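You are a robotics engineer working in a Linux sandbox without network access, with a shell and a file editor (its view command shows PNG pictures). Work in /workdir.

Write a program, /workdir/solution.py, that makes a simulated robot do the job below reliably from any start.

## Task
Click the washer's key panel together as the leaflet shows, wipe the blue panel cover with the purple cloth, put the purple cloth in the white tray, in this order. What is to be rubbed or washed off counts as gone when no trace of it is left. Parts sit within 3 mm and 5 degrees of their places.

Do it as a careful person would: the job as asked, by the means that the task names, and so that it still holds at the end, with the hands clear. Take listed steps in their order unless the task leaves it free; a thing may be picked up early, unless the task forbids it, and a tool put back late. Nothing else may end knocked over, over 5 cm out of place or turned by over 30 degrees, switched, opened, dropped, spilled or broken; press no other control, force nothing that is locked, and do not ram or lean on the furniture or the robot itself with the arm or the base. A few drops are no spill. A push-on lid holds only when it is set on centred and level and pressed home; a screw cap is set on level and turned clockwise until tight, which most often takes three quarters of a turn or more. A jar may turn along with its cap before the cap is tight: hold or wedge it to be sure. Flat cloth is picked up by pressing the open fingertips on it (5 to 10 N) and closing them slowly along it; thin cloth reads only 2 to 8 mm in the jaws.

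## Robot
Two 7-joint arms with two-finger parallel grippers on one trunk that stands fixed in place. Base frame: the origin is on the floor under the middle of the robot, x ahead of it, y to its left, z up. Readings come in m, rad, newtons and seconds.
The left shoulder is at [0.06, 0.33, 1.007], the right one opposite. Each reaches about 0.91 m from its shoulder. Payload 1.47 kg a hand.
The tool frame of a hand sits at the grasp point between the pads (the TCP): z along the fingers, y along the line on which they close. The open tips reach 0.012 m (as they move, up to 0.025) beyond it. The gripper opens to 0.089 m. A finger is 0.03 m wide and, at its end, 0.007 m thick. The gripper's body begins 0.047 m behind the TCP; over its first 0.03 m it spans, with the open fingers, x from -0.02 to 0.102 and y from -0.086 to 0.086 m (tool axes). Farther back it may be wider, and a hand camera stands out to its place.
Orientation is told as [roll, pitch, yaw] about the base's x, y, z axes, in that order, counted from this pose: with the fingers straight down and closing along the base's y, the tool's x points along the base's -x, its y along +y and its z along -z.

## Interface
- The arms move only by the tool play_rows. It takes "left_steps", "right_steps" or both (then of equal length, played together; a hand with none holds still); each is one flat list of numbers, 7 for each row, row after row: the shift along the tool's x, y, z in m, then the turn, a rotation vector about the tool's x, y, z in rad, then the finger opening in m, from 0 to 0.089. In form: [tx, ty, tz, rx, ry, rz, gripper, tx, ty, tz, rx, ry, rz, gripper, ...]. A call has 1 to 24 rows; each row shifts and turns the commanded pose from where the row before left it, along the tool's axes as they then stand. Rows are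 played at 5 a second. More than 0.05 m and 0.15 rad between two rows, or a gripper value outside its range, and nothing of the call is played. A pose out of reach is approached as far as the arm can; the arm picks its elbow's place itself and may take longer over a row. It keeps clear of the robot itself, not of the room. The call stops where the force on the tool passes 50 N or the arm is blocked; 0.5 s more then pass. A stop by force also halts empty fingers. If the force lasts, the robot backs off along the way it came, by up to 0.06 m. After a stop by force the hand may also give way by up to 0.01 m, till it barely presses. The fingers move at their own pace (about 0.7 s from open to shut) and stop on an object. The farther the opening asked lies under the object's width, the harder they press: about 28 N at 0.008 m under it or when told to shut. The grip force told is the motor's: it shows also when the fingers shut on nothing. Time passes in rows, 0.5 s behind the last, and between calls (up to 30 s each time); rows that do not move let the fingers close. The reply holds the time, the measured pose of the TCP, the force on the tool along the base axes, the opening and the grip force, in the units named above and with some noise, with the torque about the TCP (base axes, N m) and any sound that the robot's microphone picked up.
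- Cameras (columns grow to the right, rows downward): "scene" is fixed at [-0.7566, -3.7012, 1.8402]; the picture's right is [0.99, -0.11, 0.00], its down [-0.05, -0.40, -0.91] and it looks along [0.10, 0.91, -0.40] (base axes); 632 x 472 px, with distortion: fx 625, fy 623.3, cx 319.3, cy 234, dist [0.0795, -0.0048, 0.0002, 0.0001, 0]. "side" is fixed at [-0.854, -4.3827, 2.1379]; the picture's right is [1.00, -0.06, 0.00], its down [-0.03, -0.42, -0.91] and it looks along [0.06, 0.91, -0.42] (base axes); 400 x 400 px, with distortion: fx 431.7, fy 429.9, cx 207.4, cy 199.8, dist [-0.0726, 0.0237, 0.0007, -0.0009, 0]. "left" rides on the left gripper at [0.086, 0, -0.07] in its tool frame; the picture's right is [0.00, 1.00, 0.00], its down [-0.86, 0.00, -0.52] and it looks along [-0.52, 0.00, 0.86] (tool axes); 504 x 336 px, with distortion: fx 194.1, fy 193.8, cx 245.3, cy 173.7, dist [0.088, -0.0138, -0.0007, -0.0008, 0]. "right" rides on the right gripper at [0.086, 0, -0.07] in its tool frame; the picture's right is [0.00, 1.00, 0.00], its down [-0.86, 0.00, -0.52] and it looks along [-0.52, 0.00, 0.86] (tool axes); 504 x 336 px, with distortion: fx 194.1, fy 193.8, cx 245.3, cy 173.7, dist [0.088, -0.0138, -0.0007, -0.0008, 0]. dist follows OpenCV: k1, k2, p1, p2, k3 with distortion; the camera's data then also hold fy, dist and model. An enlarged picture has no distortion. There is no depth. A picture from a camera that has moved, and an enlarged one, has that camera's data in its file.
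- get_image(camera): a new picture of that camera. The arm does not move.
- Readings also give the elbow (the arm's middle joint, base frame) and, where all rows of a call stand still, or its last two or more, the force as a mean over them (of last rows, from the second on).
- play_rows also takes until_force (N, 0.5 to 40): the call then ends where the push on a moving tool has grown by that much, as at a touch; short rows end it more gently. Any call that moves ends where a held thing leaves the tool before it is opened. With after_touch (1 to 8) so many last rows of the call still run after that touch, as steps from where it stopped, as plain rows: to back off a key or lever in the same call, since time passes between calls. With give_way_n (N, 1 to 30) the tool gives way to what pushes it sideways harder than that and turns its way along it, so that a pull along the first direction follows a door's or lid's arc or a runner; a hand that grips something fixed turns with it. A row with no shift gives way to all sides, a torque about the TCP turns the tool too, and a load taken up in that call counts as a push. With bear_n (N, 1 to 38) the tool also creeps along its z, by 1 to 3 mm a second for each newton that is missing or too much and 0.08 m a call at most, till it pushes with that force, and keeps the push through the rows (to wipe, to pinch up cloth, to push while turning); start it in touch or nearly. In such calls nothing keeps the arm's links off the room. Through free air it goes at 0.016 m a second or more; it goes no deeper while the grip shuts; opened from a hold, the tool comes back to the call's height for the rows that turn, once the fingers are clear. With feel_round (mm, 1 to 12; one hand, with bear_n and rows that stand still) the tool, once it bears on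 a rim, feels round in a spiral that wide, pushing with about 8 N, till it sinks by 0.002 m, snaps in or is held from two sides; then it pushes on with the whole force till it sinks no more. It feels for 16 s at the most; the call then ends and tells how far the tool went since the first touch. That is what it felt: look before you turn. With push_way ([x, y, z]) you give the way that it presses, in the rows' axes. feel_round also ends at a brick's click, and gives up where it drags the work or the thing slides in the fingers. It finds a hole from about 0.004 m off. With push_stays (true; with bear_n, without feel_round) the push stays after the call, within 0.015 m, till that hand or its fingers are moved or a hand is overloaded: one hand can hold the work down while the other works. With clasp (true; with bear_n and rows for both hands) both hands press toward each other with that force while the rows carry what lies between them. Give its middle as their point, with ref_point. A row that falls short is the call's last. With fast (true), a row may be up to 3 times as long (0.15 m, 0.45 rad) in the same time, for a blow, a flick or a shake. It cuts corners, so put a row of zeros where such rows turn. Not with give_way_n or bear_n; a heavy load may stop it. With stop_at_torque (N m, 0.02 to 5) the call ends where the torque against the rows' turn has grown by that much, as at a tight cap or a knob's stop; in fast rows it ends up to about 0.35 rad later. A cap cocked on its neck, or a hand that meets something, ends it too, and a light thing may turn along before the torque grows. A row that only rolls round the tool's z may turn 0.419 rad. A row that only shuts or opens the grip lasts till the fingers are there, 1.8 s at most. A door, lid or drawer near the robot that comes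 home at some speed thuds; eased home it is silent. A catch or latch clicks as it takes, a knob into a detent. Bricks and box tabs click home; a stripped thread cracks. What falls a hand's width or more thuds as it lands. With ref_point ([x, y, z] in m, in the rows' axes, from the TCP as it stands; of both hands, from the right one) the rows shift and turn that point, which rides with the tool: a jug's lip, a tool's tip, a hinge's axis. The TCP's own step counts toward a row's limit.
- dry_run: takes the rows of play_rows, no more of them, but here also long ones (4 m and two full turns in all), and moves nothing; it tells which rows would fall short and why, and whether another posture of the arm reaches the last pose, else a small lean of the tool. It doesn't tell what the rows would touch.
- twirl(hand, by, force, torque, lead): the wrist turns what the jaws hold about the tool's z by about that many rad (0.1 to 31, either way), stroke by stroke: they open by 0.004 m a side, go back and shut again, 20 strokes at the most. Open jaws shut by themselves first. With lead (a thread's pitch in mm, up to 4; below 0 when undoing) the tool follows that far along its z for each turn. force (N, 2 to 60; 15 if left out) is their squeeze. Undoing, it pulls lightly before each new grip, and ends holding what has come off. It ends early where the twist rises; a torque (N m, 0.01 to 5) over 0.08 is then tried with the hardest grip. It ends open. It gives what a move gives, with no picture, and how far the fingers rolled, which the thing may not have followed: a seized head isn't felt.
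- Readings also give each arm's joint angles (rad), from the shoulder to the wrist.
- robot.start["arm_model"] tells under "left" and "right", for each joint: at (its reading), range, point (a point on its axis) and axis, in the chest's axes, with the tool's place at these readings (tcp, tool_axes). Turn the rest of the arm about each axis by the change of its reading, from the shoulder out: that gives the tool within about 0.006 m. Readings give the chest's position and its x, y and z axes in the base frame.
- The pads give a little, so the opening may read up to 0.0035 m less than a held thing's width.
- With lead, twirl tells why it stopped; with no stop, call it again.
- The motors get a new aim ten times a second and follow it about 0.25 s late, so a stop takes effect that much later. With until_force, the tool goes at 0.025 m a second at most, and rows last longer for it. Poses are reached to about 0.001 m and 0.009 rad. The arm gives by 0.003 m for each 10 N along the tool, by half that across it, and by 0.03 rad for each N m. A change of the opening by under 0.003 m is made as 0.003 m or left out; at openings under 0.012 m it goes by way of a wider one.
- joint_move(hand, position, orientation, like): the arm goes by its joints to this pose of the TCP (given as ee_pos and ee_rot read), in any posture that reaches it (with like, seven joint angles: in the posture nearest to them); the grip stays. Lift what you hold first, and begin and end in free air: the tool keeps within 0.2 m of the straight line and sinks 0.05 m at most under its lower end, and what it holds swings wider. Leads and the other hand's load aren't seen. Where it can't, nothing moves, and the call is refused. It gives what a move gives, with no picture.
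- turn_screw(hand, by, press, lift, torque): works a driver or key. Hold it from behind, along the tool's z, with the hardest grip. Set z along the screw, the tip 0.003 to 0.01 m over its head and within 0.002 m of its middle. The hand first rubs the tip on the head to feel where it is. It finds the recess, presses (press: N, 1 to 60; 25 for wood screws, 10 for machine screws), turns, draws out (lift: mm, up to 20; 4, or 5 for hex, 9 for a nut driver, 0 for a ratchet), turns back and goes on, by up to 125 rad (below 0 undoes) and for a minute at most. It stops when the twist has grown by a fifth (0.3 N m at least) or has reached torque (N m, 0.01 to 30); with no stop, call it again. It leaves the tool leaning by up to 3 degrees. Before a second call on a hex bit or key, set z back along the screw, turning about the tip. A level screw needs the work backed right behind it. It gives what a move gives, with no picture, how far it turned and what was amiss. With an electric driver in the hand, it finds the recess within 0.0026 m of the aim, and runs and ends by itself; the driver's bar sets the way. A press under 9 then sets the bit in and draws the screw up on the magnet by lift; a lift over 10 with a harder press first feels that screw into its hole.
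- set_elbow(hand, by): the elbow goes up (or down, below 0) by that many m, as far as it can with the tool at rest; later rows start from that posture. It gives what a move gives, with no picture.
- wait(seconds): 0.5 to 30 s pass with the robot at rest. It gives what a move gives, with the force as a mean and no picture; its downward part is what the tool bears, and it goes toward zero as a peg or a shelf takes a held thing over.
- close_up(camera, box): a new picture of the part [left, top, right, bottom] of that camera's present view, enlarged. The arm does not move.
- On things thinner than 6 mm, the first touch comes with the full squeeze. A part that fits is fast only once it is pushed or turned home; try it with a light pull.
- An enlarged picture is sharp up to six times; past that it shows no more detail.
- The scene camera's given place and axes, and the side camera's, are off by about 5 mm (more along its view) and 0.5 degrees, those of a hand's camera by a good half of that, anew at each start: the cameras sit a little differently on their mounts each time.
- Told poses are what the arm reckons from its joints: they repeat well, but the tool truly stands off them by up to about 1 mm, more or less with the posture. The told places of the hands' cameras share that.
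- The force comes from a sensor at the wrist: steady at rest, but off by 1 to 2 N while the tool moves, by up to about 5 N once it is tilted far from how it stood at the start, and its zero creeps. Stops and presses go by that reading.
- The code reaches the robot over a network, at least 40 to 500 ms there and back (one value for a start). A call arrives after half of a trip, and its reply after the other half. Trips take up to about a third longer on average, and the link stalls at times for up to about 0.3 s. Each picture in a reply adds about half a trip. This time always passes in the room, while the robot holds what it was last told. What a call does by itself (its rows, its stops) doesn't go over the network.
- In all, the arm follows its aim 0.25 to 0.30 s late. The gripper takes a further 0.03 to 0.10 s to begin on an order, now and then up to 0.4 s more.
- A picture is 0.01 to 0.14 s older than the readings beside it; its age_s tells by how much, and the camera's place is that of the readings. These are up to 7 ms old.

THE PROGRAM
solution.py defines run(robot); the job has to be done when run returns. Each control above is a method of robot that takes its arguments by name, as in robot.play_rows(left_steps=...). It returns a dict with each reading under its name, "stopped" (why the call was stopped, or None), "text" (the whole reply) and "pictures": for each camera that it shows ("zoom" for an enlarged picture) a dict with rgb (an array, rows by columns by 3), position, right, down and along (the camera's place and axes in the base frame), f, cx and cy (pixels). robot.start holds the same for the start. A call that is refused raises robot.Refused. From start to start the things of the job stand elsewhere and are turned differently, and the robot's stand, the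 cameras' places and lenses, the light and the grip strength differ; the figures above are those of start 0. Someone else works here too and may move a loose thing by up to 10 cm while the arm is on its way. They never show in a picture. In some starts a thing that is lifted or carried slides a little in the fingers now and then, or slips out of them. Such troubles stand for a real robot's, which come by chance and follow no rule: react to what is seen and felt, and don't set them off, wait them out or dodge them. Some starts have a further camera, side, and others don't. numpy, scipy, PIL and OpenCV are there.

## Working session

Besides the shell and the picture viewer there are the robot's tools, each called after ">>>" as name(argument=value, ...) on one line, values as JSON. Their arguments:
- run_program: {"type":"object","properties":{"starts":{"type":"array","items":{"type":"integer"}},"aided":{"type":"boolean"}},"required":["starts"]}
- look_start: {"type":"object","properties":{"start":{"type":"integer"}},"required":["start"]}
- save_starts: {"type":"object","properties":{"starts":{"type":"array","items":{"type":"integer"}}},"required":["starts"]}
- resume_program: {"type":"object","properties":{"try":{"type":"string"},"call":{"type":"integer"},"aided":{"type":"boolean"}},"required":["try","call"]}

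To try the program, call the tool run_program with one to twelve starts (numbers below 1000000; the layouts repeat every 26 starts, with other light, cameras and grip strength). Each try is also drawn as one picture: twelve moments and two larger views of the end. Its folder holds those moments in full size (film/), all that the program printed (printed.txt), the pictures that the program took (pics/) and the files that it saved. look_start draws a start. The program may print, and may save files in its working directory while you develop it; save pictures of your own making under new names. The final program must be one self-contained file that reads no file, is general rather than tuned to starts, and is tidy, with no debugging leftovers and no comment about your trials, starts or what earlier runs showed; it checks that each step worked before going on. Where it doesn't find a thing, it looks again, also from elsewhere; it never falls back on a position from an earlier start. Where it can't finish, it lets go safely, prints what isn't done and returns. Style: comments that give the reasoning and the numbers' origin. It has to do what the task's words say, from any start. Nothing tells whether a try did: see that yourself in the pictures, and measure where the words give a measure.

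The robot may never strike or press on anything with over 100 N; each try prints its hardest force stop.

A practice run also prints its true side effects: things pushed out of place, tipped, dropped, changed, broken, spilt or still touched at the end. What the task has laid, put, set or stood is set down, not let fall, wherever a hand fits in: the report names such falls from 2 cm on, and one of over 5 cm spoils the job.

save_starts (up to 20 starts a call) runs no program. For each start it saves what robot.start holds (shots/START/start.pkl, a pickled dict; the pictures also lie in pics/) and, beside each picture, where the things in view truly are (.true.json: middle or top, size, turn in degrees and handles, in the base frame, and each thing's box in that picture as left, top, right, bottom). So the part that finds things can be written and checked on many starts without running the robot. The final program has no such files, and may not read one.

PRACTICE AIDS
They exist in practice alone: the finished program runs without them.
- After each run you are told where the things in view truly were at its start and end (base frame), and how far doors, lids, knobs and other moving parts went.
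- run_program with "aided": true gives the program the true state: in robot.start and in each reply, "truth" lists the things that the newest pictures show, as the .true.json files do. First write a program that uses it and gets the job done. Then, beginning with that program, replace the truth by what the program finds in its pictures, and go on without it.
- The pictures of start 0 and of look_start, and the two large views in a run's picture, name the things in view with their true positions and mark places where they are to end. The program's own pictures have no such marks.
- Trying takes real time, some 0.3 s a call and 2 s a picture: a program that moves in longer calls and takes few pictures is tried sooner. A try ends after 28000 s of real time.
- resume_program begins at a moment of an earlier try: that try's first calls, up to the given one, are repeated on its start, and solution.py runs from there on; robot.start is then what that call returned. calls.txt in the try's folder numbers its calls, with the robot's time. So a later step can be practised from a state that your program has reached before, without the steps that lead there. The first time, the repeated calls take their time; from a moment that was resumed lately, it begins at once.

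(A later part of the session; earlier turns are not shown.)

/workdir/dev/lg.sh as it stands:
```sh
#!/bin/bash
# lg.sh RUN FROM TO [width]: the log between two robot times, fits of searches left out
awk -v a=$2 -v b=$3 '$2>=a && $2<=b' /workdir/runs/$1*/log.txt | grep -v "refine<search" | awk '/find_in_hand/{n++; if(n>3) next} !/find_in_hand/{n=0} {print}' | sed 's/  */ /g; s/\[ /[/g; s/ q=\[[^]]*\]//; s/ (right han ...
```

>>> run_program(starts=[66,67,68,69,70,71,72,73,74,75], aided=true)

```text
start 66: the program ran to its end; ended at 584 s after 409 calls; force stops 0; side effects: none; picture: runs/042_start66/film.png
truly, at the start (base frame, m): green circuit board middle [0.658, 0.096, 0.747], turned -90.0 degrees; black display block middle [0.733, -0.302, 0.746], turned -97.0 degrees; blue panel cover middle [0.576, 0.07, 0.747], turned -85.0 degrees; silver key cap middle [0.605, -0.159, 0.75], turned 157.0 degrees; silver key cap middle [0.67, -0.217, 0.75], turned -154.0 degrees; silver key cap middle [0.661, -0.39, 0.75], turned 177.0 degrees; silver key cap middle [0.638, -0.27, 0.75], turned 169.0 degrees; red key cap middle [0.561, -0.188, 0.75], turned 175.0 degrees; green key cap middle [0.644, -0.338, 0.75], turned -163.0 degrees; purple cloth middle [0.62, 0.382, 0.743], its own corners [[0.53, 0.426, 0.742], [0.531, 0.425, 0.745], [0.71, 0.421, 0.745], [0.709, 0.424, 0.742]], 56% lying open; panel tray top [0.86, 0.385, 0.744], turned -90.0 degrees; teal t-shirt middle [0.771, -0.689, 0.742], its own corners (two of the hem, then the upper outer ends) [[0.565, -0.887, 0.742], [0.518, -0.557, 0.742], [0.85, -0.424, 0.743], [0.92, -0.923, 0.743]], the middle of its top edge [0.972, -0.661, 0.742], 100% lying open
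truly, at the end (base frame, m): green circuit board middle [0.76, 0.05, 0.767], turned -90.0 degrees; black display block middle [0.746, 0.146, 0.776], turned -90.0 degrees; blue panel cover middle [0.576, 0.07, 0.747], turned -85.0 degrees; silver key cap middle [0.604, -0.159, 0.75], turned 157.0 degrees; silver key cap middle [0.661, -0.39, 0.75], turned 177.0 degrees; silver key cap middle [0.638, -0.27, 0.75], turned 169.0 degrees; red key cap middle [0.561, -0.188, 0.75], turned 175.0 degrees; green key cap middle [0.644, -0.338, 0.75], turned -163.0 degrees; purple cloth middle [0.62, 0.382, 0.743], its own corners [[0.53, 0.426, 0.742], [0.531, 0.425, 0.745], [0.71, 0.421, 0.745], [0.709, 0.424, 0.742]], 56% lying open; beige panel shell middle [0.76, 0.05, 0.764], turned -90.0 degrees; white tray middle [0.86, 0.385, 0.755], turned -90.0 degrees; leaflet middle [1.005, 0.01, 0.873], turned -77.0 degrees
[0] plan {'board': [10], 'displayR': [14], 'display': [], 'cover': [10], 'cap': [61, 162], 'cloth': [79]}
[80] STAGED DROP board 10 [684.6 103.6 814.8] [179.9 -15.2  -0.1]
[82]   the green circuit board slipped out of the fingers
[114] Done: the board on its pins
[156] STAGED DROP displayR 14 [ 668.2 -144.7  800.6] [179.8  -9.9  89.9]
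[158]   the black display slipped out of the fingers
[248]   the black display had to be slid clear first
[268]   the fingers met something on the way to the black display
[305]   the black display had to be slid clear first
[347]   the black display had to be slid clear first
[366]   the fingers met something on the way to the black display
[403]   the black display had to be slid clear first
[428]   the black display slipped out of the fingers
[478]   the jaws did not close on the black display
[515]   the black display had to be slid clear first
[540]   the black display slipped out of the fingers
[582]   the display lay beside its header and had to be slid on
[584] Giving up: 12 tries have failed. Not done: the display on its header, the cover on the shell, the silver cap in hole 1, the silver cap in hole 2, the silver cap in hole 3, the silver cap in hole 4, the red cap in hole 5, the green cap in hole 6, the check of the caps, the cover wiped, the cloth in the tray.

start 67: the program ran to its end; ended at 934 s after 481 calls; force stops 0; side effects: none; picture: runs/042_start67/film.png
truly, at the start (base frame, m): green circuit board middle [0.654, 0.01, 0.747], turned -86.0 degrees; black display block middle [0.727, -0.29, 0.746], turned -90.0 degrees; blue panel cover middle [0.562, 0.047, 0.747], turned -95.0 degrees; silver key cap middle [0.6, -0.255, 0.75], turned 156.0 degrees; silver key cap middle [0.665, -0.204, 0.75], turned 159.0 degrees; silver key cap middle [0.721, -0.39, 0.75], turned 148.0 degrees; silver key cap middle [0.772, -0.24, 0.75], turned -170.0 degrees; red key cap middle [0.598, -0.199, 0.75], turned -164.0 degrees; green key cap middle [0.674, -0.247, 0.75], turned -163.0 degrees; purple cloth middle [0.62,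 0.382, 0.743], its own corners [[0.53, 0.426, 0.742], [0.531, 0.425, 0.745], [0.71, 0.421, 0.745], [0.709, 0.424, 0.742]], 56% lying open; panel tray top [0.86, 0.385, 0.744], turned -90.0 degrees
truly, at the end (base frame, m): green circuit board middle [0.759, 0.051, 0.767], turned -90.0 degrees; black display block middle [0.759, 0.156, 0.769], turned -90.0 degrees; blue panel cover middle [0.759, 0.05, 0.772], turned -90.0 degrees; purple cloth middle [0.882, 0.381, 0.76], its own corners [[0.876, 0.384, 0.745], [0.86, 0.392, 0.747], [0.864, 0.434, 0.748], [0.869, 0.412, 0.745]], 28% lying open; panel tray top [0.86, 0.385, 0.744], turned -90.0 degrees; white tray middle [0.86, 0.385, 0.755], turned -90.0 degrees; beige panel shell middle [0.759, 0.05, 0.764], turned -90.0 degrees
[0] plan {'board': [], 'displayR': [23], 'display': [], 'cover': [], 'cap': [181], 'cloth': [71]}
[128] Done: the board on its pins
[182] STAGED DROP displayR 23 [670.3  45.3 782.1] [180.  -10.2  89.8]
[185]   the black display slipped out of the fingers
[323] Done: the display on its header
[400] Done: the cover on the shell
[468] Done: the silver cap in hole 1
[530] Done: the silver cap in hole 2
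[588] Done: the silver cap in hole 3
[654] Done: the silver cap in hole 4
[711] Done: the red cap in hole 5
[767] Done: the green cap in hole 6
[769] Done: the check of the caps
[904] Done: the cover wiped
[934] Done: the cloth in the tray

start 68: the program ran to its end; ended at 1033 s after 588 calls; force stops 0; side effects: none; picture: runs/042_start68/film.png
truly, at the start (base frame, m): green circuit board middle [0.664, 0.06, 0.747], turned -93.0 degrees; black display block middle [0.77, -0.268, 0.746], turned -72.0 degrees; blue panel cover middle [0.574, 0.125, 0.747], turned -91.0 degrees; silver key cap middle [0.6, -0.141, 0.75], turned -157.0 degrees; silver key cap middle [0.689, -0.182, 0.75], turned 171.0 degrees; silver key cap middle [0.61, -0.317, 0.75], turned -150.0 degrees; silver key cap middle [0.648, -0.222, 0.75], turned 152.0 degrees; red key cap middle [0.702, -0.249, 0.75], turned 157.0 degrees; green key cap middle [0.685, -0.369, 0.75], turned -166.0 degrees; purple cloth middle [0.62, 0.382, 0.743], its own corners [[0.53, 0.426, 0.742], [0.531, 0.425, 0.745], [0.71, 0.421, 0.745], [0.709, 0.424, 0.742]], 56% lying open; panel tray top [0.86, 0.385, 0.744], turned -90.0 degrees; beige panel shell middle [0.76, 0.05, 0.764], turned -90.0 degrees
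truly, at the end (base frame, m): green circuit board middle [0.76, 0.051, 0.767], turned -90.0 degrees; black display block middle [0.76, 0.156, 0.769], turned -90.0 degrees; blue panel cover middle [0.76, 0.05, 0.772], turned -90.0 degrees; purple cloth middle [0.899, 0.371, 0.756], its own corners [[0.923, 0.386, 0.748], [0.881, 0.386, 0.746], [0.927, 0.415, 0.745], [0.91, 0.408, 0.746]], 33% lying open; panel tray top [0.86, 0.385, 0.744], turned -90.0 degrees; white tray middle [0.86, 0.385, 0.755], turned -90.0 degrees; beige panel shell middle [0.76, 0.05, 0.764], turned -90.0 degrees
[0] plan {'board': [], 'displayR': [6], 'display': [4], 'cover': [], 'cap': [106, 188], 'cloth': [30]}
[132] Done: the board on its pins
[169] STAGED DROP displayR 6 [ 696.5 -273.5  799.1] [-179.8  -10.1  -83.7]
[171]   the black display slipped out of the fingers
[206]   the fingers met something on the way to the black display
[256]   the black display had to be slid clear first
[322] STAGED DROP display 4 [673.3  55.4 819.2] [-179.7  -20.2  -90.5]
[324]   the black display slipped out of the fingers
[396] Done: the display on its header
[462] Done: the cover on the shell
[520] Done: the silver cap in hole 1
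[570] Done: the silver cap in hole 2
[619] Done: the silver cap in hole 3
[660] Done: the silver cap in hole 4
[709] Done: the red cap in hole 5
[731] STAGED DROP cap 106 [ 683.6 -369.6  793.4] [180.  -23.8 -30. ]
[733]   the cap slipped out of the fingers
[785] Done: the green cap in hole 6
[787] Done: the check of the caps
[910] STAGED DROP cloth 30 [723.4 157.7 902.9] [179.9 -25.5 -71.5]
[912]   the purple cloth slipped out of the fingers
[1002] Done: the cover wiped
[1033] Done: the cloth in the tray

start 69: the program ran to its end; ended at 637 s after 333 calls; force stops 0; side effects: none; picture: runs/042_start69/film.png
truly, at the start (base frame, m): green circuit board middle [0.66, 0.096, 0.747], turned -92.0 degrees; black display block middle [0.755, -0.232, 0.746], turned -103.0 degrees; blue panel cover middle [0.562, 0.101, 0.747], turned -84.0 degrees; silver key cap middle [0.546, -0.148, 0.75], turned -145.0 degrees; silver key cap middle [0.656, -0.125, 0.75], turned -171.0 degrees; silver key cap middle [0.528, -0.309, 0.75], turned -178.0 degrees; silver key cap middle [0.584, -0.276, 0.75], turned -148.0 degrees; red key cap middle [0.673, -0.271, 0.75], turned -169.0 degrees; green key cap middle [0.699, -0.219, 0.75], turned -153.0 degrees; purple cloth middle [0.62, 0.382, 0.743], its own corners [[0.529, 0.426, 0.742], [0.531, 0.425, 0.745], [0.71, 0.421, 0.745], [0.708, 0.424, 0.742]], 56% lying open; panel tray top [0.86, 0.385, 0.744], turned -90.0 degrees; teal t-shirt middle [0.771, -0.689, 0.742], its own corners (two of the hem, then the upper outer ends) [[0.565, -0.886, 0.742], [0.519, -0.557, 0.742], [0.85, -0.423, 0.743], [0.92, -0.923, 0.743]], the middle of its top edge [0.972, -0.661, 0.742], 100% lying open
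truly, at the end (base frame, m): green circuit board middle [0.761, 0.049, 0.767], turned -90.0 degrees; black display block middle [0.606, -0.281, 0.746], turned -103.0 degrees; blue panel cover middle [0.562, 0.101, 0.747], turned -84.0 degrees; silver key cap middle [0.546, -0.148, 0.75], turned -145.0 degrees; silver key cap middle [0.656, -0.125, 0.75], turned -171.0 degrees; silver key cap middle [0.528, -0.309, 0.75], turned -178.0 degrees; silver key cap middle [0.582, -0.276, 0.75], turned -148.0 degrees; red key cap middle [0.677, -0.29, 0.75], turned -157.0 degrees; green key cap middle [0.7, -0.219, 0.75], turned -153.0 degrees; purple cloth middle [0.62, 0.382, 0.743], its own corners [[0.529, 0.426, 0.742], [0.531, 0.425, 0.745], [0.71, 0.421, 0.745], [0.708, 0.424, 0.742]], 56% lying open; panel tray top [0.86, 0.385, 0.744], turned -90.0 degrees; beige panel shell middle [0.76, 0.05, 0.764], turned -90.0 degrees; white tray middle [0.86, 0.385, 0.755], turned -90.0 degrees
[0] plan {'board': [], 'displayR': [8], 'display': [], 'cover': [], 'cap': [9, 185], 'cloth': [28]}
[124] Done: the board on its pins
[201] STAGED DROP displayR 8 [ 669.8 -208.6  800.7] [180. -10.  90.]
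[203]   the black display slipped out of the fingers
[235]   the fingers met something on the way to the black display
[283]   the black display had to be slid clear first
[302]   the fingers met something on the way to the black display
[353]   the black display had to be slid clear first
[409]   the fingers met something on the way to the black display
[457]   the black display had to be slid clear first
[484]   the fingers met something on the way to the black display
[532]   the black display had to be slid clear first
[559]   the fingers met something on the way to the black display
[607]   the black display had to be slid clear first
[634]   the fingers met something on the way to the black display
[637] Giving up: 12 tries have failed. Not done: the display on its header, the cover on the shell, the silver cap in hole 1, the silver cap in hole 2, the silver cap in hole 3, the silver cap in hole 4, the red cap in hole 5, the green cap in hole 6, the check of the caps, the cover wiped, the cloth in the tray.

start 70: the program ran to its end; ended at 1452 s after 550 calls; force stops 0; side effects: none; picture: runs/042_start70/film.png
truly, at the start (base frame, m): green circuit board middle [0.639, 0.088, 0.747], turned -87.0 degrees; black display block middle [0.749, -0.275, 0.746], turned -60.0 degrees; blue panel cover middle [0.556, 0.07, 0.747], turned -88.0 degrees; silver key cap middle [0.532, -0.217, 0.75], turned 163.0 degrees; silver key cap middle [0.627, -0.162, 0.75], turned 168.0 degrees; silver key cap middle [0.553, -0.325, 0.75], turned 176.0 degrees; silver key cap middle [0.534, -0.156, 0.75], turned -154.0 degrees; red key cap middle [0.644, -0.205, 0.75], turned -164.0 degrees; green key cap middle [0.679, -0.292, 0.75], turned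 149.0 degrees; purple cloth middle [0.62, 0.382, 0.743], its own corners [[0.53, 0.426, 0.742], [0.531, 0.425, 0.745], [0.71, 0.421, 0.745], [0.709, 0.424, 0.742]], 56% lying open; panel tray top [0.86, 0.385, 0.744], turned -90.0 degrees
truly, at the end (base frame, m): green circuit board middle [0.76, 0.05, 0.767], turned -90.0 degrees; black display block middle [0.701, 0.014, 0.746], turned -90.0 degrees; blue panel cover middle [0.556, 0.07, 0.747], turned -88.0 degrees; silver key cap middle [0.532, -0.217, 0.75], turned 163.0 degrees; silver key cap middle [0.614, -0.162, 0.75], turned 172.0 degrees; silver key cap middle [0.553, -0.325, 0.75], turned 176.0 degrees; silver key cap middle [0.534, -0.156, 0.75], turned -154.0 degrees; red key cap middle [0.614, -0.205, 0.75], turned -170.0 degrees; green key cap middle [0.679, -0.292, 0.75], turned 149.0 degrees; purple cloth middle [0.62, 0.382, 0.743], its own corners [[0.53, 0.426, 0.742], [0.531, 0.425, 0.745], [0.71, 0.421, 0.745], [0.709, 0.424, 0.742]], 56% lying open; panel tray top [0.86, 0.385, 0.744], turned -90.0 degrees; beige panel shell middle [0.761, 0.05, 0.764], turned -90.0 degrees; leaflet middle [0.983, -0.043, 0.873], turned -95.0 degrees; white tray middle [0.86, 0.385, 0.755], turned -90.0 degrees
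[0] plan {'board': [11], 'displayR': [12], 'display': [12], 'cover': [15], 'cap': [153], 'cloth': [90]}
[114] STAGED DROP board 11 [755.3  72.6 810.9] [180.  -15.   -0.7]
[115]   the green circuit board slipped out of the fingers
[128] Done: the board on its pins
[173] STAGED DROP displayR 12 [ 670.5 -152.6  799.1] [-179.9   -9.9   89.6]
[175]   the black display slipped out of the fingers
[260]   the black display had to be slid clear first
[281]   the fingers met something on the way to the black display
[321]   the black display had to be slid clear first
[349] STAGED DROP display 12 [715.3   9.2 819.1] [-179.9  -20.   -89. ]
[351]   the black display slipped out of the fingers
[436]   the black display is not to be found within the left hand's reach
[499]   the black display is not to be found within the right hand's reach
[558]   the black display is not to be found within the left hand's reach
[600]   the jaws did not close on the display on its edge
[680]   the black display is not to be found within the right hand's reach
[759]   the black display is not to be found within the left hand's reach
[805]   the jaws did not close on the display on its edge
[869]   the black display is not to be found within the right hand's reach
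[931]   the black display is not to be found within the left hand's reach
[966]   the fingers met something on the way to the display on its edge
[1016]   the black display is not to be found within the right hand's reach
[1081]   the black display is not to be found within the left hand's reach
[1117]   the fingers met something on the way to the display on its edge
[1165]   the black display is not to be found within the right hand's reach
[1259]   the black display is not to be found within the left hand's reach
[1297]   the fingers met something on the way to the display on its edge
[1348]   the black display is not to be found within the right hand's reach
[1411]   the black display is not to be found within the left hand's reach
[1449]   the fingers met something on the way to the display on its edge
[1452] Giving up: 12 tries have failed. Not done: the display on its header, the cover on the shell, the silver cap in hole 1, the silver cap in hole 2, the silver cap in hole 3, the silver cap in hole 4, the red cap in hole 5, the green cap in hole 6, the check of the caps, the cover wiped, the cloth in the tray.

start 71: the program ran to its end; ended at 1480 s after 753 calls; force stops 0; side effects: none; picture: runs/042_start71/film.png
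truly, at the start (base frame, m): green circuit board middle [0.668, 0.035, 0.747], turned -93.0 degrees; black display block middle [0.749, -0.247, 0.746], turned -123.0 degrees; blue panel cover middle [0.57, 0.09, 0.747], turned -87.0 degrees; silver key cap middle [0.554, -0.269, 0.75], turned 168.0 degrees; silver key cap middle [0.663, -0.187, 0.75], turned 142.0 degrees; silver key cap middle [0.643, -0.228, 0.75], turned 177.0 degrees; red key cap middle [0.61, -0.266, 0.75], turned 163.0 degrees; green key cap middle [0.646, -0.332, 0.75], turned 171.0 degrees; purple cloth middle [0.62, 0.382, 0.743], its own corners [[0.53, 0.426, 0.742], [0.531, 0.425, 0.745], [0.71, 0.421, 0.745], [0.709, 0.424, 0.742]], 56% lying open; panel tray top [0.86, 0.385, 0.744], turned -90.0 degrees
truly, at the end (base frame, m): green circuit board middle [0.76, 0.05, 0.767], turned -90.0 degrees; black display block middle [0.76, 0.155, 0.769], turned -90.0 degrees; blue panel cover middle [0.76, 0.05, 0.772], turned -90.0 degrees; purple cloth middle [0.876, 0.352, 0.763], its own corners [[0.85, 0.36, 0.747], [0.824, 0.363, 0.746], [0.915, 0.38, 0.745], [0.897, 0.356, 0.745]], 29% lying open; panel tray top [0.86, 0.385, 0.744], turned -90.0 degrees; white tray middle [0.86, 0.385, 0.755], turned -90.0 degrees; beige panel shell middle [0.76, 0.05, 0.764], turned -90.0 degrees
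[0] plan {'board': [11], 'displayR': [14], 'display': [9], 'cover': [5], 'cap': [145], 'cloth': [40]}
[142] STAGED DROP board 11 [756.   72.9 811.8] [179.7 -13.9   0.1]
[144]   the green circuit board slipped out of the fingers
[159] Done: the board on its pins
[194]   the jaws did not close on the black display
[240] STAGED DROP displayR 14 [ 668.9 -175.7  801.1] [-179.8  -10.    90.1]
[242]   the black display slipped out of the fingers
[318]   the black display is not to be found within the right hand's reach
[382]   the black display is not to be found within the left hand's reach
[515]   the black display had to be slid clear first
[565]   the right arm cannot reach that far
[611]   the black display slipped out of the fingers
[672] STAGED DROP display 9 [681.5  73.3 819.8] [-179.8  -19.7   28.7]
[674]   the black display slipped out of the fingers
[762] Done: the display on its header
[793] STAGED DROP cover 5 [606.3 112.9 813.3] [179.9 -30.  -87.5]
[795]   the blue cover slipped out of the fingers
[916] Done: the cover on the shell
[946]   the cap slipped out of the fingers
[1002] Done: the silver cap in hole 1
[1062] Done: the silver cap in hole 2
[1118] Done: the silver cap in hole 3
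[1164] Done: the silver cap in hole 4
[1189] STAGED DROP cap 145 [ 623.2 -228.5  826.6] [-179.9  -23.7  -24. ]
[1190]   the cap slipped out of the fingers
[1239] Done: the red cap in hole 5
[1290] Done: the green cap in hole 6
[1292] Done: the check of the caps
[1409] Done: the cover wiped
[1415] STAGED DROP cloth 40 [635.6 276.1 919. ] [-179.8  -25.9  -37.7]
[1417]   the purple cloth slipped out of the fingers
[1480] Done: the cloth in the tray

start 72: the program ran to its end; ended at 1129 s after 659 calls; force stops 0; side effects: none; picture: runs/042_start72/film.png
truly, at the start (base frame, m): green circuit board middle [0.667, 0.104, 0.747], turned -94.0 degrees; black display block middle [0.736, -0.306, 0.746], turned -57.0 degrees; blue panel cover middle [0.562, 0.107, 0.747], turned -95.0 degrees; silver key cap middle [0.647, -0.162, 0.75], turned -163.0 degrees; silver key cap middle [0.656, -0.123, 0.75], turned -180.0 degrees; silver key cap middle [0.575, -0.339, 0.75], turned -157.0 degrees; silver key cap middle [0.611, -0.276, 0.75], turned 164.0 degrees; red key cap middle [0.564, -0.171, 0.75], turned -178.0 degrees; green key cap middle [0.661, -0.291, 0.75], turned 162.0 degrees; purple cloth middle [0.62, 0.382, 0.743], its own corners [[0.53, 0.426, 0.742], [0.531, 0.425, 0.745], [0.71, 0.421, 0.745], [0.709, 0.424, 0.742]], 56% lying open; panel tray top [0.86, 0.385, 0.744], turned -90.0 degrees
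truly, at the end (base frame, m): green circuit board middle [0.76, 0.051, 0.767], turned -90.0 degrees; black display block middle [0.76, 0.156, 0.769], turned -90.0 degrees; blue panel cover middle [0.76, 0.05, 0.772], turned -90.0 degrees; silver key cap middle [0.76, 0.011, 0.778], turned -137.0 degrees; silver key cap middle [0.76, -0.019, 0.778], turned -152.0 degrees; silver key cap middle [0.76, -0.049, 0.778], turned 172.0 degrees; silver key cap middle [0.76, 0.041, 0.778], turned -171.0 degrees; red key cap middle [0.76, -0.082, 0.778], turned -163.0 degrees; green key cap middle [0.76, -0.114, 0.778], turned -169.0 degrees; purple cloth middle [0.882, 0.379, 0.757], its own corners [[0.857, 0.358, 0.746], [0.851, 0.352, 0.748], [0.853, 0.43, 0.746], [0.854, 0.406, 0.746]], 27% lying open; panel tray top [0.86, 0.385, 0.744], turned -90.0 degrees; white tray middle [0.86, 0.385, 0.755], turned -90.0 degrees; beige panel shell middle [0.76, 0.05, 0.764], turned -90.0 degrees
[0] plan {'board': [], 'displayR': [17], 'display': [7], 'cover': [14], 'cap': [50, 186], 'cloth': [82]}
[133] Done: the board on its pins
[174] STAGED DROP displayR 17 [ 670.8 -109.3  800.2] [180.  -10.   90.4]
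[176]   the black display slipped out of the fingers
[237]   the fingers met something on the way to the black display
[279]   the black display had to be slid clear first
[301]   the fingers met something on the way to the black display
[343]   the black display had to be slid clear first
[372] STAGED DROP display 7 [693.  -40.8 820.3] [179.8 -19.9 -97. ]
[374]   the black display slipped out of the fingers
[430]   the jaws did not close on the black display
[471]   the black display had to be slid clear first
[544] Done: the display on its header
[572] STAGED DROP cover 14 [759.2  83.9 812.9] [-179.9  -30.   -89.8]
[574]   the blue cover slipped out of the fingers
[652] Done: the cover on the shell
[711] Done: the silver cap in hole 1
[759] Done: the silver cap in hole 2
[781] STAGED DROP cap 50 [ 574.3 -339.6  826.7] [-179.9  -23.9   29.9]
[783]   the cap slipped out of the fingers
[835] Done: the silver cap in hole 3
[887] Done: the silver cap in hole 4
[936] Done: the red cap in hole 5
[984] Done: the green cap in hole 6
[986] Done: the check of the caps
[1104] Done: the cover wiped
[1129] Done: the cloth in the tray

start 73: the program ran to its end; ended at 1113 s after 649 calls; force stops 0; side effects: none; picture: runs/042_start73/film.png
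truly, at the start (base frame, m): green circuit board middle [0.657, 0.045, 0.747], turned -94.0 degrees; black display block middle [0.733, -0.251, 0.746], turned -75.0 degrees; blue panel cover middle [0.553, 0.04, 0.747], turned -88.0 degrees; silver key cap middle [0.58, -0.273, 0.75], turned -176.0 degrees; silver key cap middle [0.657, -0.183, 0.75], turned 177.0 degrees; silver key cap middle [0.628, -0.373, 0.75], turned -164.0 degrees; silver key cap middle [0.622, -0.294, 0.75], turned -175.0 degrees; red key cap middle [0.618, -0.181, 0.75], turned 147.0 degrees; green key cap middle [0.684, -0.35, 0.75], turned 151.0 degrees; purple cloth middle [0.62, 0.382, 0.743], its own corners [[0.529, 0.426, 0.742], [0.531, 0.425, 0.745], [0.71, 0.421, 0.745], [0.708, 0.424, 0.742]], 56% lying open; panel tray top [0.86, 0.385, 0.744], turned -90.0 degrees
truly, at the end (base frame, m): green circuit board middle [0.759, 0.051, 0.767], turned -90.0 degrees; black display block middle [0.759, 0.156, 0.769], turned -90.0 degrees; blue panel cover middle [0.759, 0.051, 0.772], turned -90.0 degrees; purple cloth middle [0.876, 0.36, 0.762], its own corners [[0.854, 0.346, 0.75], [0.878, 0.369, 0.746], [0.839, 0.349, 0.748], [0.855, 0.343, 0.745]], 25% lying open; panel tray top [0.86, 0.385, 0.744], turned -90.0 degrees; white tray middle [0.86, 0.385, 0.755], turned -90.0 degrees; beige panel shell middle [0.759, 0.051, 0.764], turned -90.0 degrees
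[0] plan {'board': [6], 'displayR': [18], 'display': [4], 'cover': [14], 'cap': [29, 156], 'cloth': [40]}
[92] STAGED DROP board 6 [704.3  70.2 815.7] [-179.8  -15.    -2.1]
[94]   the green circuit board slipped out of the fingers
[131] Done: the board on its pins
[171] STAGED DROP displayR 18 [669.4 -14.  801.7] [179.8 -10.3  90.2]
[173]   the black display slipped out of the fingers
[243] STAGED DROP display 4 [675.6  -0.5 818.9] [-179.7  -20.1  -91.7]
[245]   the black display slipped out of the fingers
[276]   the fingers met something on the way to the black display
[316]   the black display had to be slid clear first
[387] Done: the display on its header
[416] STAGED DROP cover 14 [759.6  80.9 812.4] [179.9 -30.  -89.9]
[418]   the blue cover slipped out of the fingers
[496] Done: the cover on the shell
[528] STAGED DROP cap 29 [662.2 -84.5 825. ] [-179.7  -24.     8.6]
[530]   the cap slipped out of the fingers
[542]   the silver cap has to be set upright in the open first
[577]   the silver cap has to be set upright in the open first
[648] Done: the silver cap in hole 1
[699] Done: the silver cap in hole 2
[750] Done: the silver cap in hole 3
[798] Done: the silver cap in hole 4
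[820] STAGED DROP cap 156 [ 646.8 -132.2  826.4] [179.8 -23.9  -7.5]
[822]   the cap slipped out of the fingers
[867] Done: the red cap in hole 5
[917] Done: the green cap in hole 6
[919] Done: the check of the caps
[1043] Done: the cover wiped
[1048] STAGED DROP cloth 40 [635.6 277.5 918.1] [-179.9  -26.   -37.7]
[1050]   the purple cloth slipped out of the fingers
[1113] Done: the cloth in the tray

start 74: the program ran to its end; ended at 926 s after 477 calls; force stops 0; side effects: none; picture: runs/042_start74/film.png
truly, at the start (base frame, m): green circuit board middle [0.673, 0.036, 0.747], turned -92.0 degrees; black display block middle [0.757, -0.268, 0.746], turned -57.0 degrees; blue panel cover middle [0.583, 0.033, 0.747], turned -91.0 degrees; silver key cap middle [0.558, -0.193, 0.75], turned -173.0 degrees; silver key cap middle [0.652, -0.181, 0.75], turned 161.0 degrees; silver key cap middle [0.626, -0.372, 0.75], turned -143.0 degrees; silver key cap middle [0.661, -0.255, 0.75], turned -170.0 degrees; red key cap middle [0.611, -0.203, 0.75], turned 166.0 degrees; green key cap middle [0.533, -0.267, 0.75], turned 169.0 degrees; purple cloth middle [0.62, 0.382, 0.743], its own corners [[0.53, 0.426, 0.742], [0.531, 0.425, 0.745], [0.71, 0.421, 0.745], [0.709, 0.424, 0.742]], 56% lying open; panel tray top [0.86, 0.385, 0.744], turned -90.0 degrees; beige panel shell middle [0.76, 0.05, 0.764], turned -90.0 degrees
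truly, at the end (base frame, m): green circuit board middle [0.76, 0.051, 0.767], turned -90.0 degrees; black display block middle [0.76, 0.156, 0.769], turned -90.0 degrees; blue panel cover middle [0.76, 0.05, 0.772], turned -90.0 degrees; purple cloth middle [0.863, 0.358, 0.759], its own corners [[0.841, 0.361, 0.746], [0.832, 0.349, 0.748], [0.828, 0.377, 0.752], [0.863, 0.343, 0.751]], 29% lying open; panel tray top [0.86, 0.385, 0.744], turned -90.0 degrees; white tray middle [0.86, 0.385, 0.755], turned -90.0 degrees; beige panel shell middle [0.76, 0.05, 0.764], turned -90.0 degrees
[0] plan {'board': [], 'displayR': [], 'display': [], 'cover': [13], 'cap': [138], 'cloth': [56]}
[143] Done: the board on its pins
[277] Done: the display on its header
[309] STAGED DROP cover 13 [759.   80.6 807. ] [179.8 -30.4 -90. ]
[311]   the blue cover slipped out of the fingers
[389] Done: the cover on the shell
[454] Done: the silver cap in hole 1
[508] Done: the silver cap in hole 2
[562] Done: the silver cap in hole 3
[614] Done: the silver cap in hole 4
[667] Done: the red cap in hole 5
[720] Done: the green cap in hole 6
[722] Done: the check of the caps
[850] Done: the cover wiped
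[863] STAGED DROP cloth 56 [778.8 385.6 920.4] [179.8 -30.1   0.5]
[865]   the purple cloth slipped out of the fingers
[926] Done: the cloth in the tray

start 75: the program ran to its end; ended at 845 s after 530 calls; force stops 0; side effects: none; picture: runs/042_start75/film.png
truly, at the start (base frame, m): green circuit board middle [0.644, 0.061, 0.747], turned -90.0 degrees; black display block middle [0.741, -0.273, 0.746], turned -69.0 degrees; blue panel cover middle [0.554, 0.114, 0.747], turned -93.0 degrees; silver key cap middle [0.682, -0.162, 0.75], turned -171.0 degrees; silver key cap middle [0.555, -0.154, 0.75], turned 165.0 degrees; silver key cap middle [0.686, -0.356, 0.75], turned 165.0 degrees; silver key cap middle [0.655, -0.209, 0.75], turned 159.0 degrees; red key cap middle [0.555, -0.223, 0.75], turned 150.0 degrees; green key cap middle [0.661, -0.295, 0.75], turned -149.0 degrees; purple cloth middle [0.62, 0.382, 0.743], its own corners [[0.53, 0.426, 0.742], [0.531, 0.425, 0.745], [0.71, 0.421, 0.745], [0.709, 0.424, 0.742]], 56% lying open; panel tray top [0.86, 0.385, 0.744], turned -90.0 degrees
truly, at the end (base frame, m): green circuit board middle [0.76, 0.05, 0.767], turned -90.0 degrees; black display block middle [0.76, 0.155, 0.769], turned -90.0 degrees; blue panel cover middle [0.76, 0.05, 0.772], turned -90.0 degrees; silver key cap middle [0.76, 0.01, 0.778], turned -113.0 degrees; silver key cap middle [0.759, -0.05, 0.778], turned -174.0 degrees; silver key cap middle [0.76, 0.04, 0.778], turned -174.0 degrees; silver key cap middle [0.76, -0.02, 0.778], turned 174.0 degrees; red key cap middle [0.759, -0.083, 0.778], turned 179.0 degrees; green key cap middle [0.759, -0.115, 0.778], turned -117.0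 degrees; purple cloth middle [0.883, 0.379, 0.758], its own corners [[0.864, 0.333, 0.746], [0.859, 0.32, 0.747], [0.849, 0.445, 0.747], [0.847, 0.441, 0.746]], 34% lying open; panel tray top [0.86, 0.385, 0.744], turned -90.0 degrees; white tray middle [0.86, 0.385, 0.755], turned -90.0 degrees; beige panel shell middle [0.76, 0.05, 0.764], turned -90.0 degrees
[0] plan {'board': [], 'displayR': [6], 'display': [3], 'cover': [], 'cap': [139], 'cloth': [25]}
[121] Done: the board on its pins
[161] STAGED DROP displayR 6 [ 660.4 -269.2  801.2] [-179.6   -9.8   89.9]
[163]   the black display slipped out of the fingers
[229] STAGED DROP display 3 [660.9  41.7 819.2] [179.9 -20.1 -89.5]
[231]   the black display slipped out of the fingers
[320] Done: the display on its header
[378] Done: the cover on the shell
[406]   the cap slipped out of the fingers
[449] Done: the silver cap in hole 1
[495] Done: the silver cap in hole 2
[540] Done: the silver cap in hole 3
[593] Done: the silver cap in hole 4
[614] STAGED DROP cap 139 [740.9 -85.1 825.9] [180.  -24.1  -0.1]
[616]   the cap slipped out of the fingers
[658] Done: the red cap in hole 5
[704] Done: the green cap in hole 6
[706] Done: the check of the caps
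[814] STAGED DROP cloth 25 [750.5 152.  829.9] [-179.9  -25.1  -65.4]
[820] Done: the cover wiped
[845] Done: the cloth in the tray
```

```bash
cd /workdir; dev/lg.sh 042_start69 200 410 190 | grep -v "travel\|bear\|feel_for" | cut -c1-175 | head -70
```

```text
 95 200.7 R carry<hand_over_display n=4 p=[669.8 -208.6 800.7] a=[90. 10. 0.] d=[-0.2 -0.4 0.2] gap=35.3 F=[0.5 0.1 0.1] e=-0.40
 95 200.7 ##### STAGED DROP displayR 8 [669.8 -208.6 800.7] [180. -10. 90.]
 96 202.7 R carry<hand_over_display n=4 p=[669.8 -208.5 800.7] a=[90. 10. 0.] d=[-0.2 -0.3 0.2] gap=0.0 F=[0.5 0.1 0. ] e=-0.40
 96 202.7 ##### the black display slipped out of the fingers
 97 204.8 R withdraw<insist n=7 p=[670.1 -208.4 830.6] a=[90. 10. 0.] d=[0.1 -0.2 -0.3] gap=0.0 F=[0.3 0. 0.3] e=-0.39
 99 209.0 PIC 28 right round<hand_over_display []
 102 212.5 PIC 29 right find<look_for_display [(332, 504)]
 106 217.0 PIC 30 right find<look_for_display [(332, 504)]
 106 217.0 fit display refine<find [756.6 -229.7 738.5] [3.4 -1.5 -104.6] moved [-2.8 0.9 -3.5] [0.8 -1.3 -0.7] share 0.01 lost 10 n 22
 110 222.1 PIC 31 right find<look_for_display [(332, 504)]
 113 224.6 PIC 32 right find<look_for_display [(332, 504)]
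 113 224.6 fit display refine<find [675.9 -216.1 751.2] [2.8 -10.6 -102.8] moved [1.2 -0.4 0. ] [-3.5 1.4 -1. ] share 0.65 lost 0 n 1138
 113 224.6 fit display refine<find [676.3 -214.5 750.6] [0.4 -0.4 -102.4] moved [0.5 0.6 -0.4] [0.4 -0.4 0.5] share 0.38 lost 2 n 667
 115 232.6 R take<pick_up n=4 p=[676.1 -201.3 802.7] a=[77.6 -0.6 -2.7] d=[-0.4 0.5 0.3] gap=45.2 F=[0.4 -0.1 0.1] e=-0.36
 116 235.0 R touch<take n=6 p=[676.7 -205.8 781.8] a=[77.7 -0.6 -2.8] d=[0. 0. 0.] gap=45.2 F=[0. -0.6 1. ] e=-0.37 stopped in row 6 
 116 235.0 ##### the fingers met something on the way to the black display
 117 237.3 R withdraw<insist n=8 p=[676.3 -206. 831. ] a=[77.6 -0.6 -2.7] d=[-0.4 -0.2 0.1] gap=45.2 F=[0.4 -0.2 0.1] e=-0.37
 119 241.5 PIC 33 right round<hand_over_display []
 122 244.3 PIC 34 right find<look_for_display [(332, 504)]
 125 246.8 PIC 35 right find<look_for_display [(332, 504)]
 125 246.8 fit display refine<find [675.6 -216.2 750. ] [2.1 -10.7 -102.8] moved [-0.1 -0.3 -1.1] [-0.7 -0.1 0. ] share 0.71 lost 0 n 1250
 125 246.8 fit display refine<find [676. -214.5 749.2] [0.3 -0.5 -102.6] moved [0.5 0.4 -0.6] [0.3 -0.5 0.2] share 0.40 lost 2 n 704
 128 257.8 PIC 36 right round<slide_clear []
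 134 270.1 R drag<slide_clear n=7 p=[670.2 -212.5 791.5] a=[-0.1 30.5 -0.1] d=[1.3 0.2 3.7] gap=0.0 F=[1.4 0.4 5.1] e=-0.32
 136 273.8 R drag<slide_clear n=7 p=[662. -211.4 788.6] a=[-0.1 30.2 -0.1] d=[0.2 -0.4 0.3] gap=0.0 F=[0.9 0.3 0. ] e=-0.32
 138 277.7 R drag<slide_clear n=7 p=[653.5 -209.6 785.5] a=[0. 30.2 -0.1] d=[0.1 0. 0.8] gap=0.0 F=[0.9 0.5 0.3] e=-0.32
 140 281.6 R drag<slide_clear n=7 p=[644.6 -208.4 781.9] a=[0. 30.2 -0.1] d=[-0.5 -0.2 0.5] gap=0.0 F=[0.9 0.6 0.3] e=-0.31
 141 283.4 R rise<slide_clear n=5 p=[644.5 -208.2 801.8] a=[0. 30.2 -0.1] d=[-0.6 -0. 0.4] gap=0.0 F=[0.4 0.1 0.5] e=-0.32
 141 283.4 ##### the black display had to be slid clear first
 142 285.3 R withdraw<insist n=6 p=[644.6 -208.3 830.7] a=[0. 30.2 -0.1] d=[-0.2 -0.1 -0.2] gap=0.0 F=[0.7 0.5 0.3] e=-0.33
 144 287.7 PIC 37 right round<hand_over_display []
 147 290.5 PIC 38 right find<look_for_display [(332, 504)]
 150 293.0 PIC 39 right find<look_for_display [(332, 504)]
 150 293.0 fit display refine<find [672. -213.7 741.9] [1.2 -0.2 -106.6] moved [-3. -4.4 -7.5] [-1.7 10.3 -4.2] share 0.59 lost 0 n 1024
 150 293.0 fit display refine<find [672. -213.7 741.9] [0.8 -0.1 -106.5] moved [0. 0.2 1. ] [0.8 -0.1 0. ] share 0.59 lost 0 n 1031
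 152 300.4 R take<pick_up n=4 p=[673.1 -208.6 795.7] a=[73.5 10. 0. ] d=[-0.1 0.8 0.8] gap=45.2 F=[0.4 0.2 0.1] e=-0.41
 153 302.3 R touch<take n=6 p=[674.1 -208.9 783.8] a=[73.5 10. 0. ] d=[0. 0. 0.] gap=45.2 F=[-0.2 -0.5 0.9] e=-0.41 stopped in row 5 
 153 302.3 ##### the fingers met something on the way to the black display
 154 304.6 R withdraw<insist n=8 p=[673. -208.8 830.8] a=[73.5 10. 0. ] d=[-1.1 0.1 -0.1] gap=45.2 F=[0.1 -0.1 0.1] e=-0.41
 156 308.4 PIC 40 right round<hand_over_display []
 159 311.7 PIC 41 right find<look_for_display [(332, 504)]
 163 316.2 PIC 42 right find<look_for_display [(332, 504)]
 163 316.2 fit display refine<find [671.8 -213.7 741.7] [0.9 -0.1 -106.6] moved [0.1 -0.1 -0.2] [0.9 -0.1 -0. ] share 0.62 lost 0 n 1081
 163 316.2 fit display refine<find [671.8 -213.7 741.7] [0.6 -0. -106.6] moved [0. 0.1 0.8] [0.6 -0. -0. ] share 0.59 lost 0 n 1043
 167 327.5 PIC 43 right round<slide_clear []
 173 340.3 R drag<slide_clear n=7 p=[665.6 -212.5 781. ] a=[-0.1 30.3 0.1] d=[1.9 -0.8 2.9] gap=0.0 F=[1.7 -0.2 3.8] e=-0.33
 175 344.0 R drag<slide_clear n=7 p=[658.1 -210.3 781. ] a=[-0.2 30.4 0.2] d=[1.7 -0.8 3.3] gap=0.0 F=[2.3 0.2 4.8] e=-0.33
 177 347.8 R drag<slide_clear n=7 p=[650.9 -208.1 781.2] a=[-0.1 30.3 0.1] d=[1.6 -0.7 3.1] gap=0.0 F=[1.9 -0.2 3.9] e=-0.33
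 179 351.6 R drag<slide_clear n=7 p=[643.9 -206.2 781.1] a=[-0.2 30.4 0.2] d=[1.9 -0.9 3.3] gap=0.0 F=[3. 0.4 5. ] e=-0.33
 180 353.4 R rise<slide_clear n=5 p=[641.5 -206. 797.6] a=[-0.1 30. 0.2] d=[-0.5 -0.7 -0.2] gap=0.0 F=[1.1 0.3 0.5] e=-0.33
 180 353.4 ##### the black display had to be slid clear first
 181 355.6 R withdraw<insist n=7 p=[641.5 -206.2 830.4] a=[-0.1 30. 0.2] d=[-0.3 -0.6 -0.5] gap=0.0 F=[0.8 0.5 0.9] e=-0.34
 183 358.0 PIC 44 right round<hand_over_display []
 186 361.2 PIC 45 right find<look_for_display [(332, 504)]
 190 365.7 PIC 46 right find<look_for_display [(332, 504)]
 190 365.7 fit display refine<find [668.7 -214.9 747.7] [-8.8 12.7 -106.3] moved [2. -2.6 6.1] [-8.8 12.7 0.3] share 0.07 lost 10 n 122
 193 382.8 PIC 47 right survey<leads []
 196 394.9 PIC 48 right find<look_for_display [(332, 504)]
 200 399.5 PIC 49 right find<look_for_display [(332, 504)]
 200 399.5 fit display refine<find [637.6 -288.8 742.3] [3.9 -0.2 -104.5] moved [0.2 0.1 1.6] [3.9 -0.2 0.1] share 0.63 lost 0 n 1094
 200 399.5 fit display refine<find [636.9 -288.6 742.2] [0.3 -0.1 -104.5] moved [0. 0.1 1.3] [0.3 -0.1 0. ] share 0.61 lost 0 n 1049
 202 407.2 R take<pick_up n=4 p=[637.7 -284.1 795.3] a=[75.6 9.8 0.1] d=[-0.3 0.1 0.1] gap=44.6 F=[0.5 0.2 0.1] e=-0.44
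 203 409.0 R touch<take n=6 p=[638.1 -283.7 782.1] a=[75.6 9.8 0.1] d=[0. 0. 0.] gap=44.6 F=[-0.2 0.1 1.3] e=-0.44 stopped in row 5 
 203 409.0 ##### the fingers met something on the way to the black display
```

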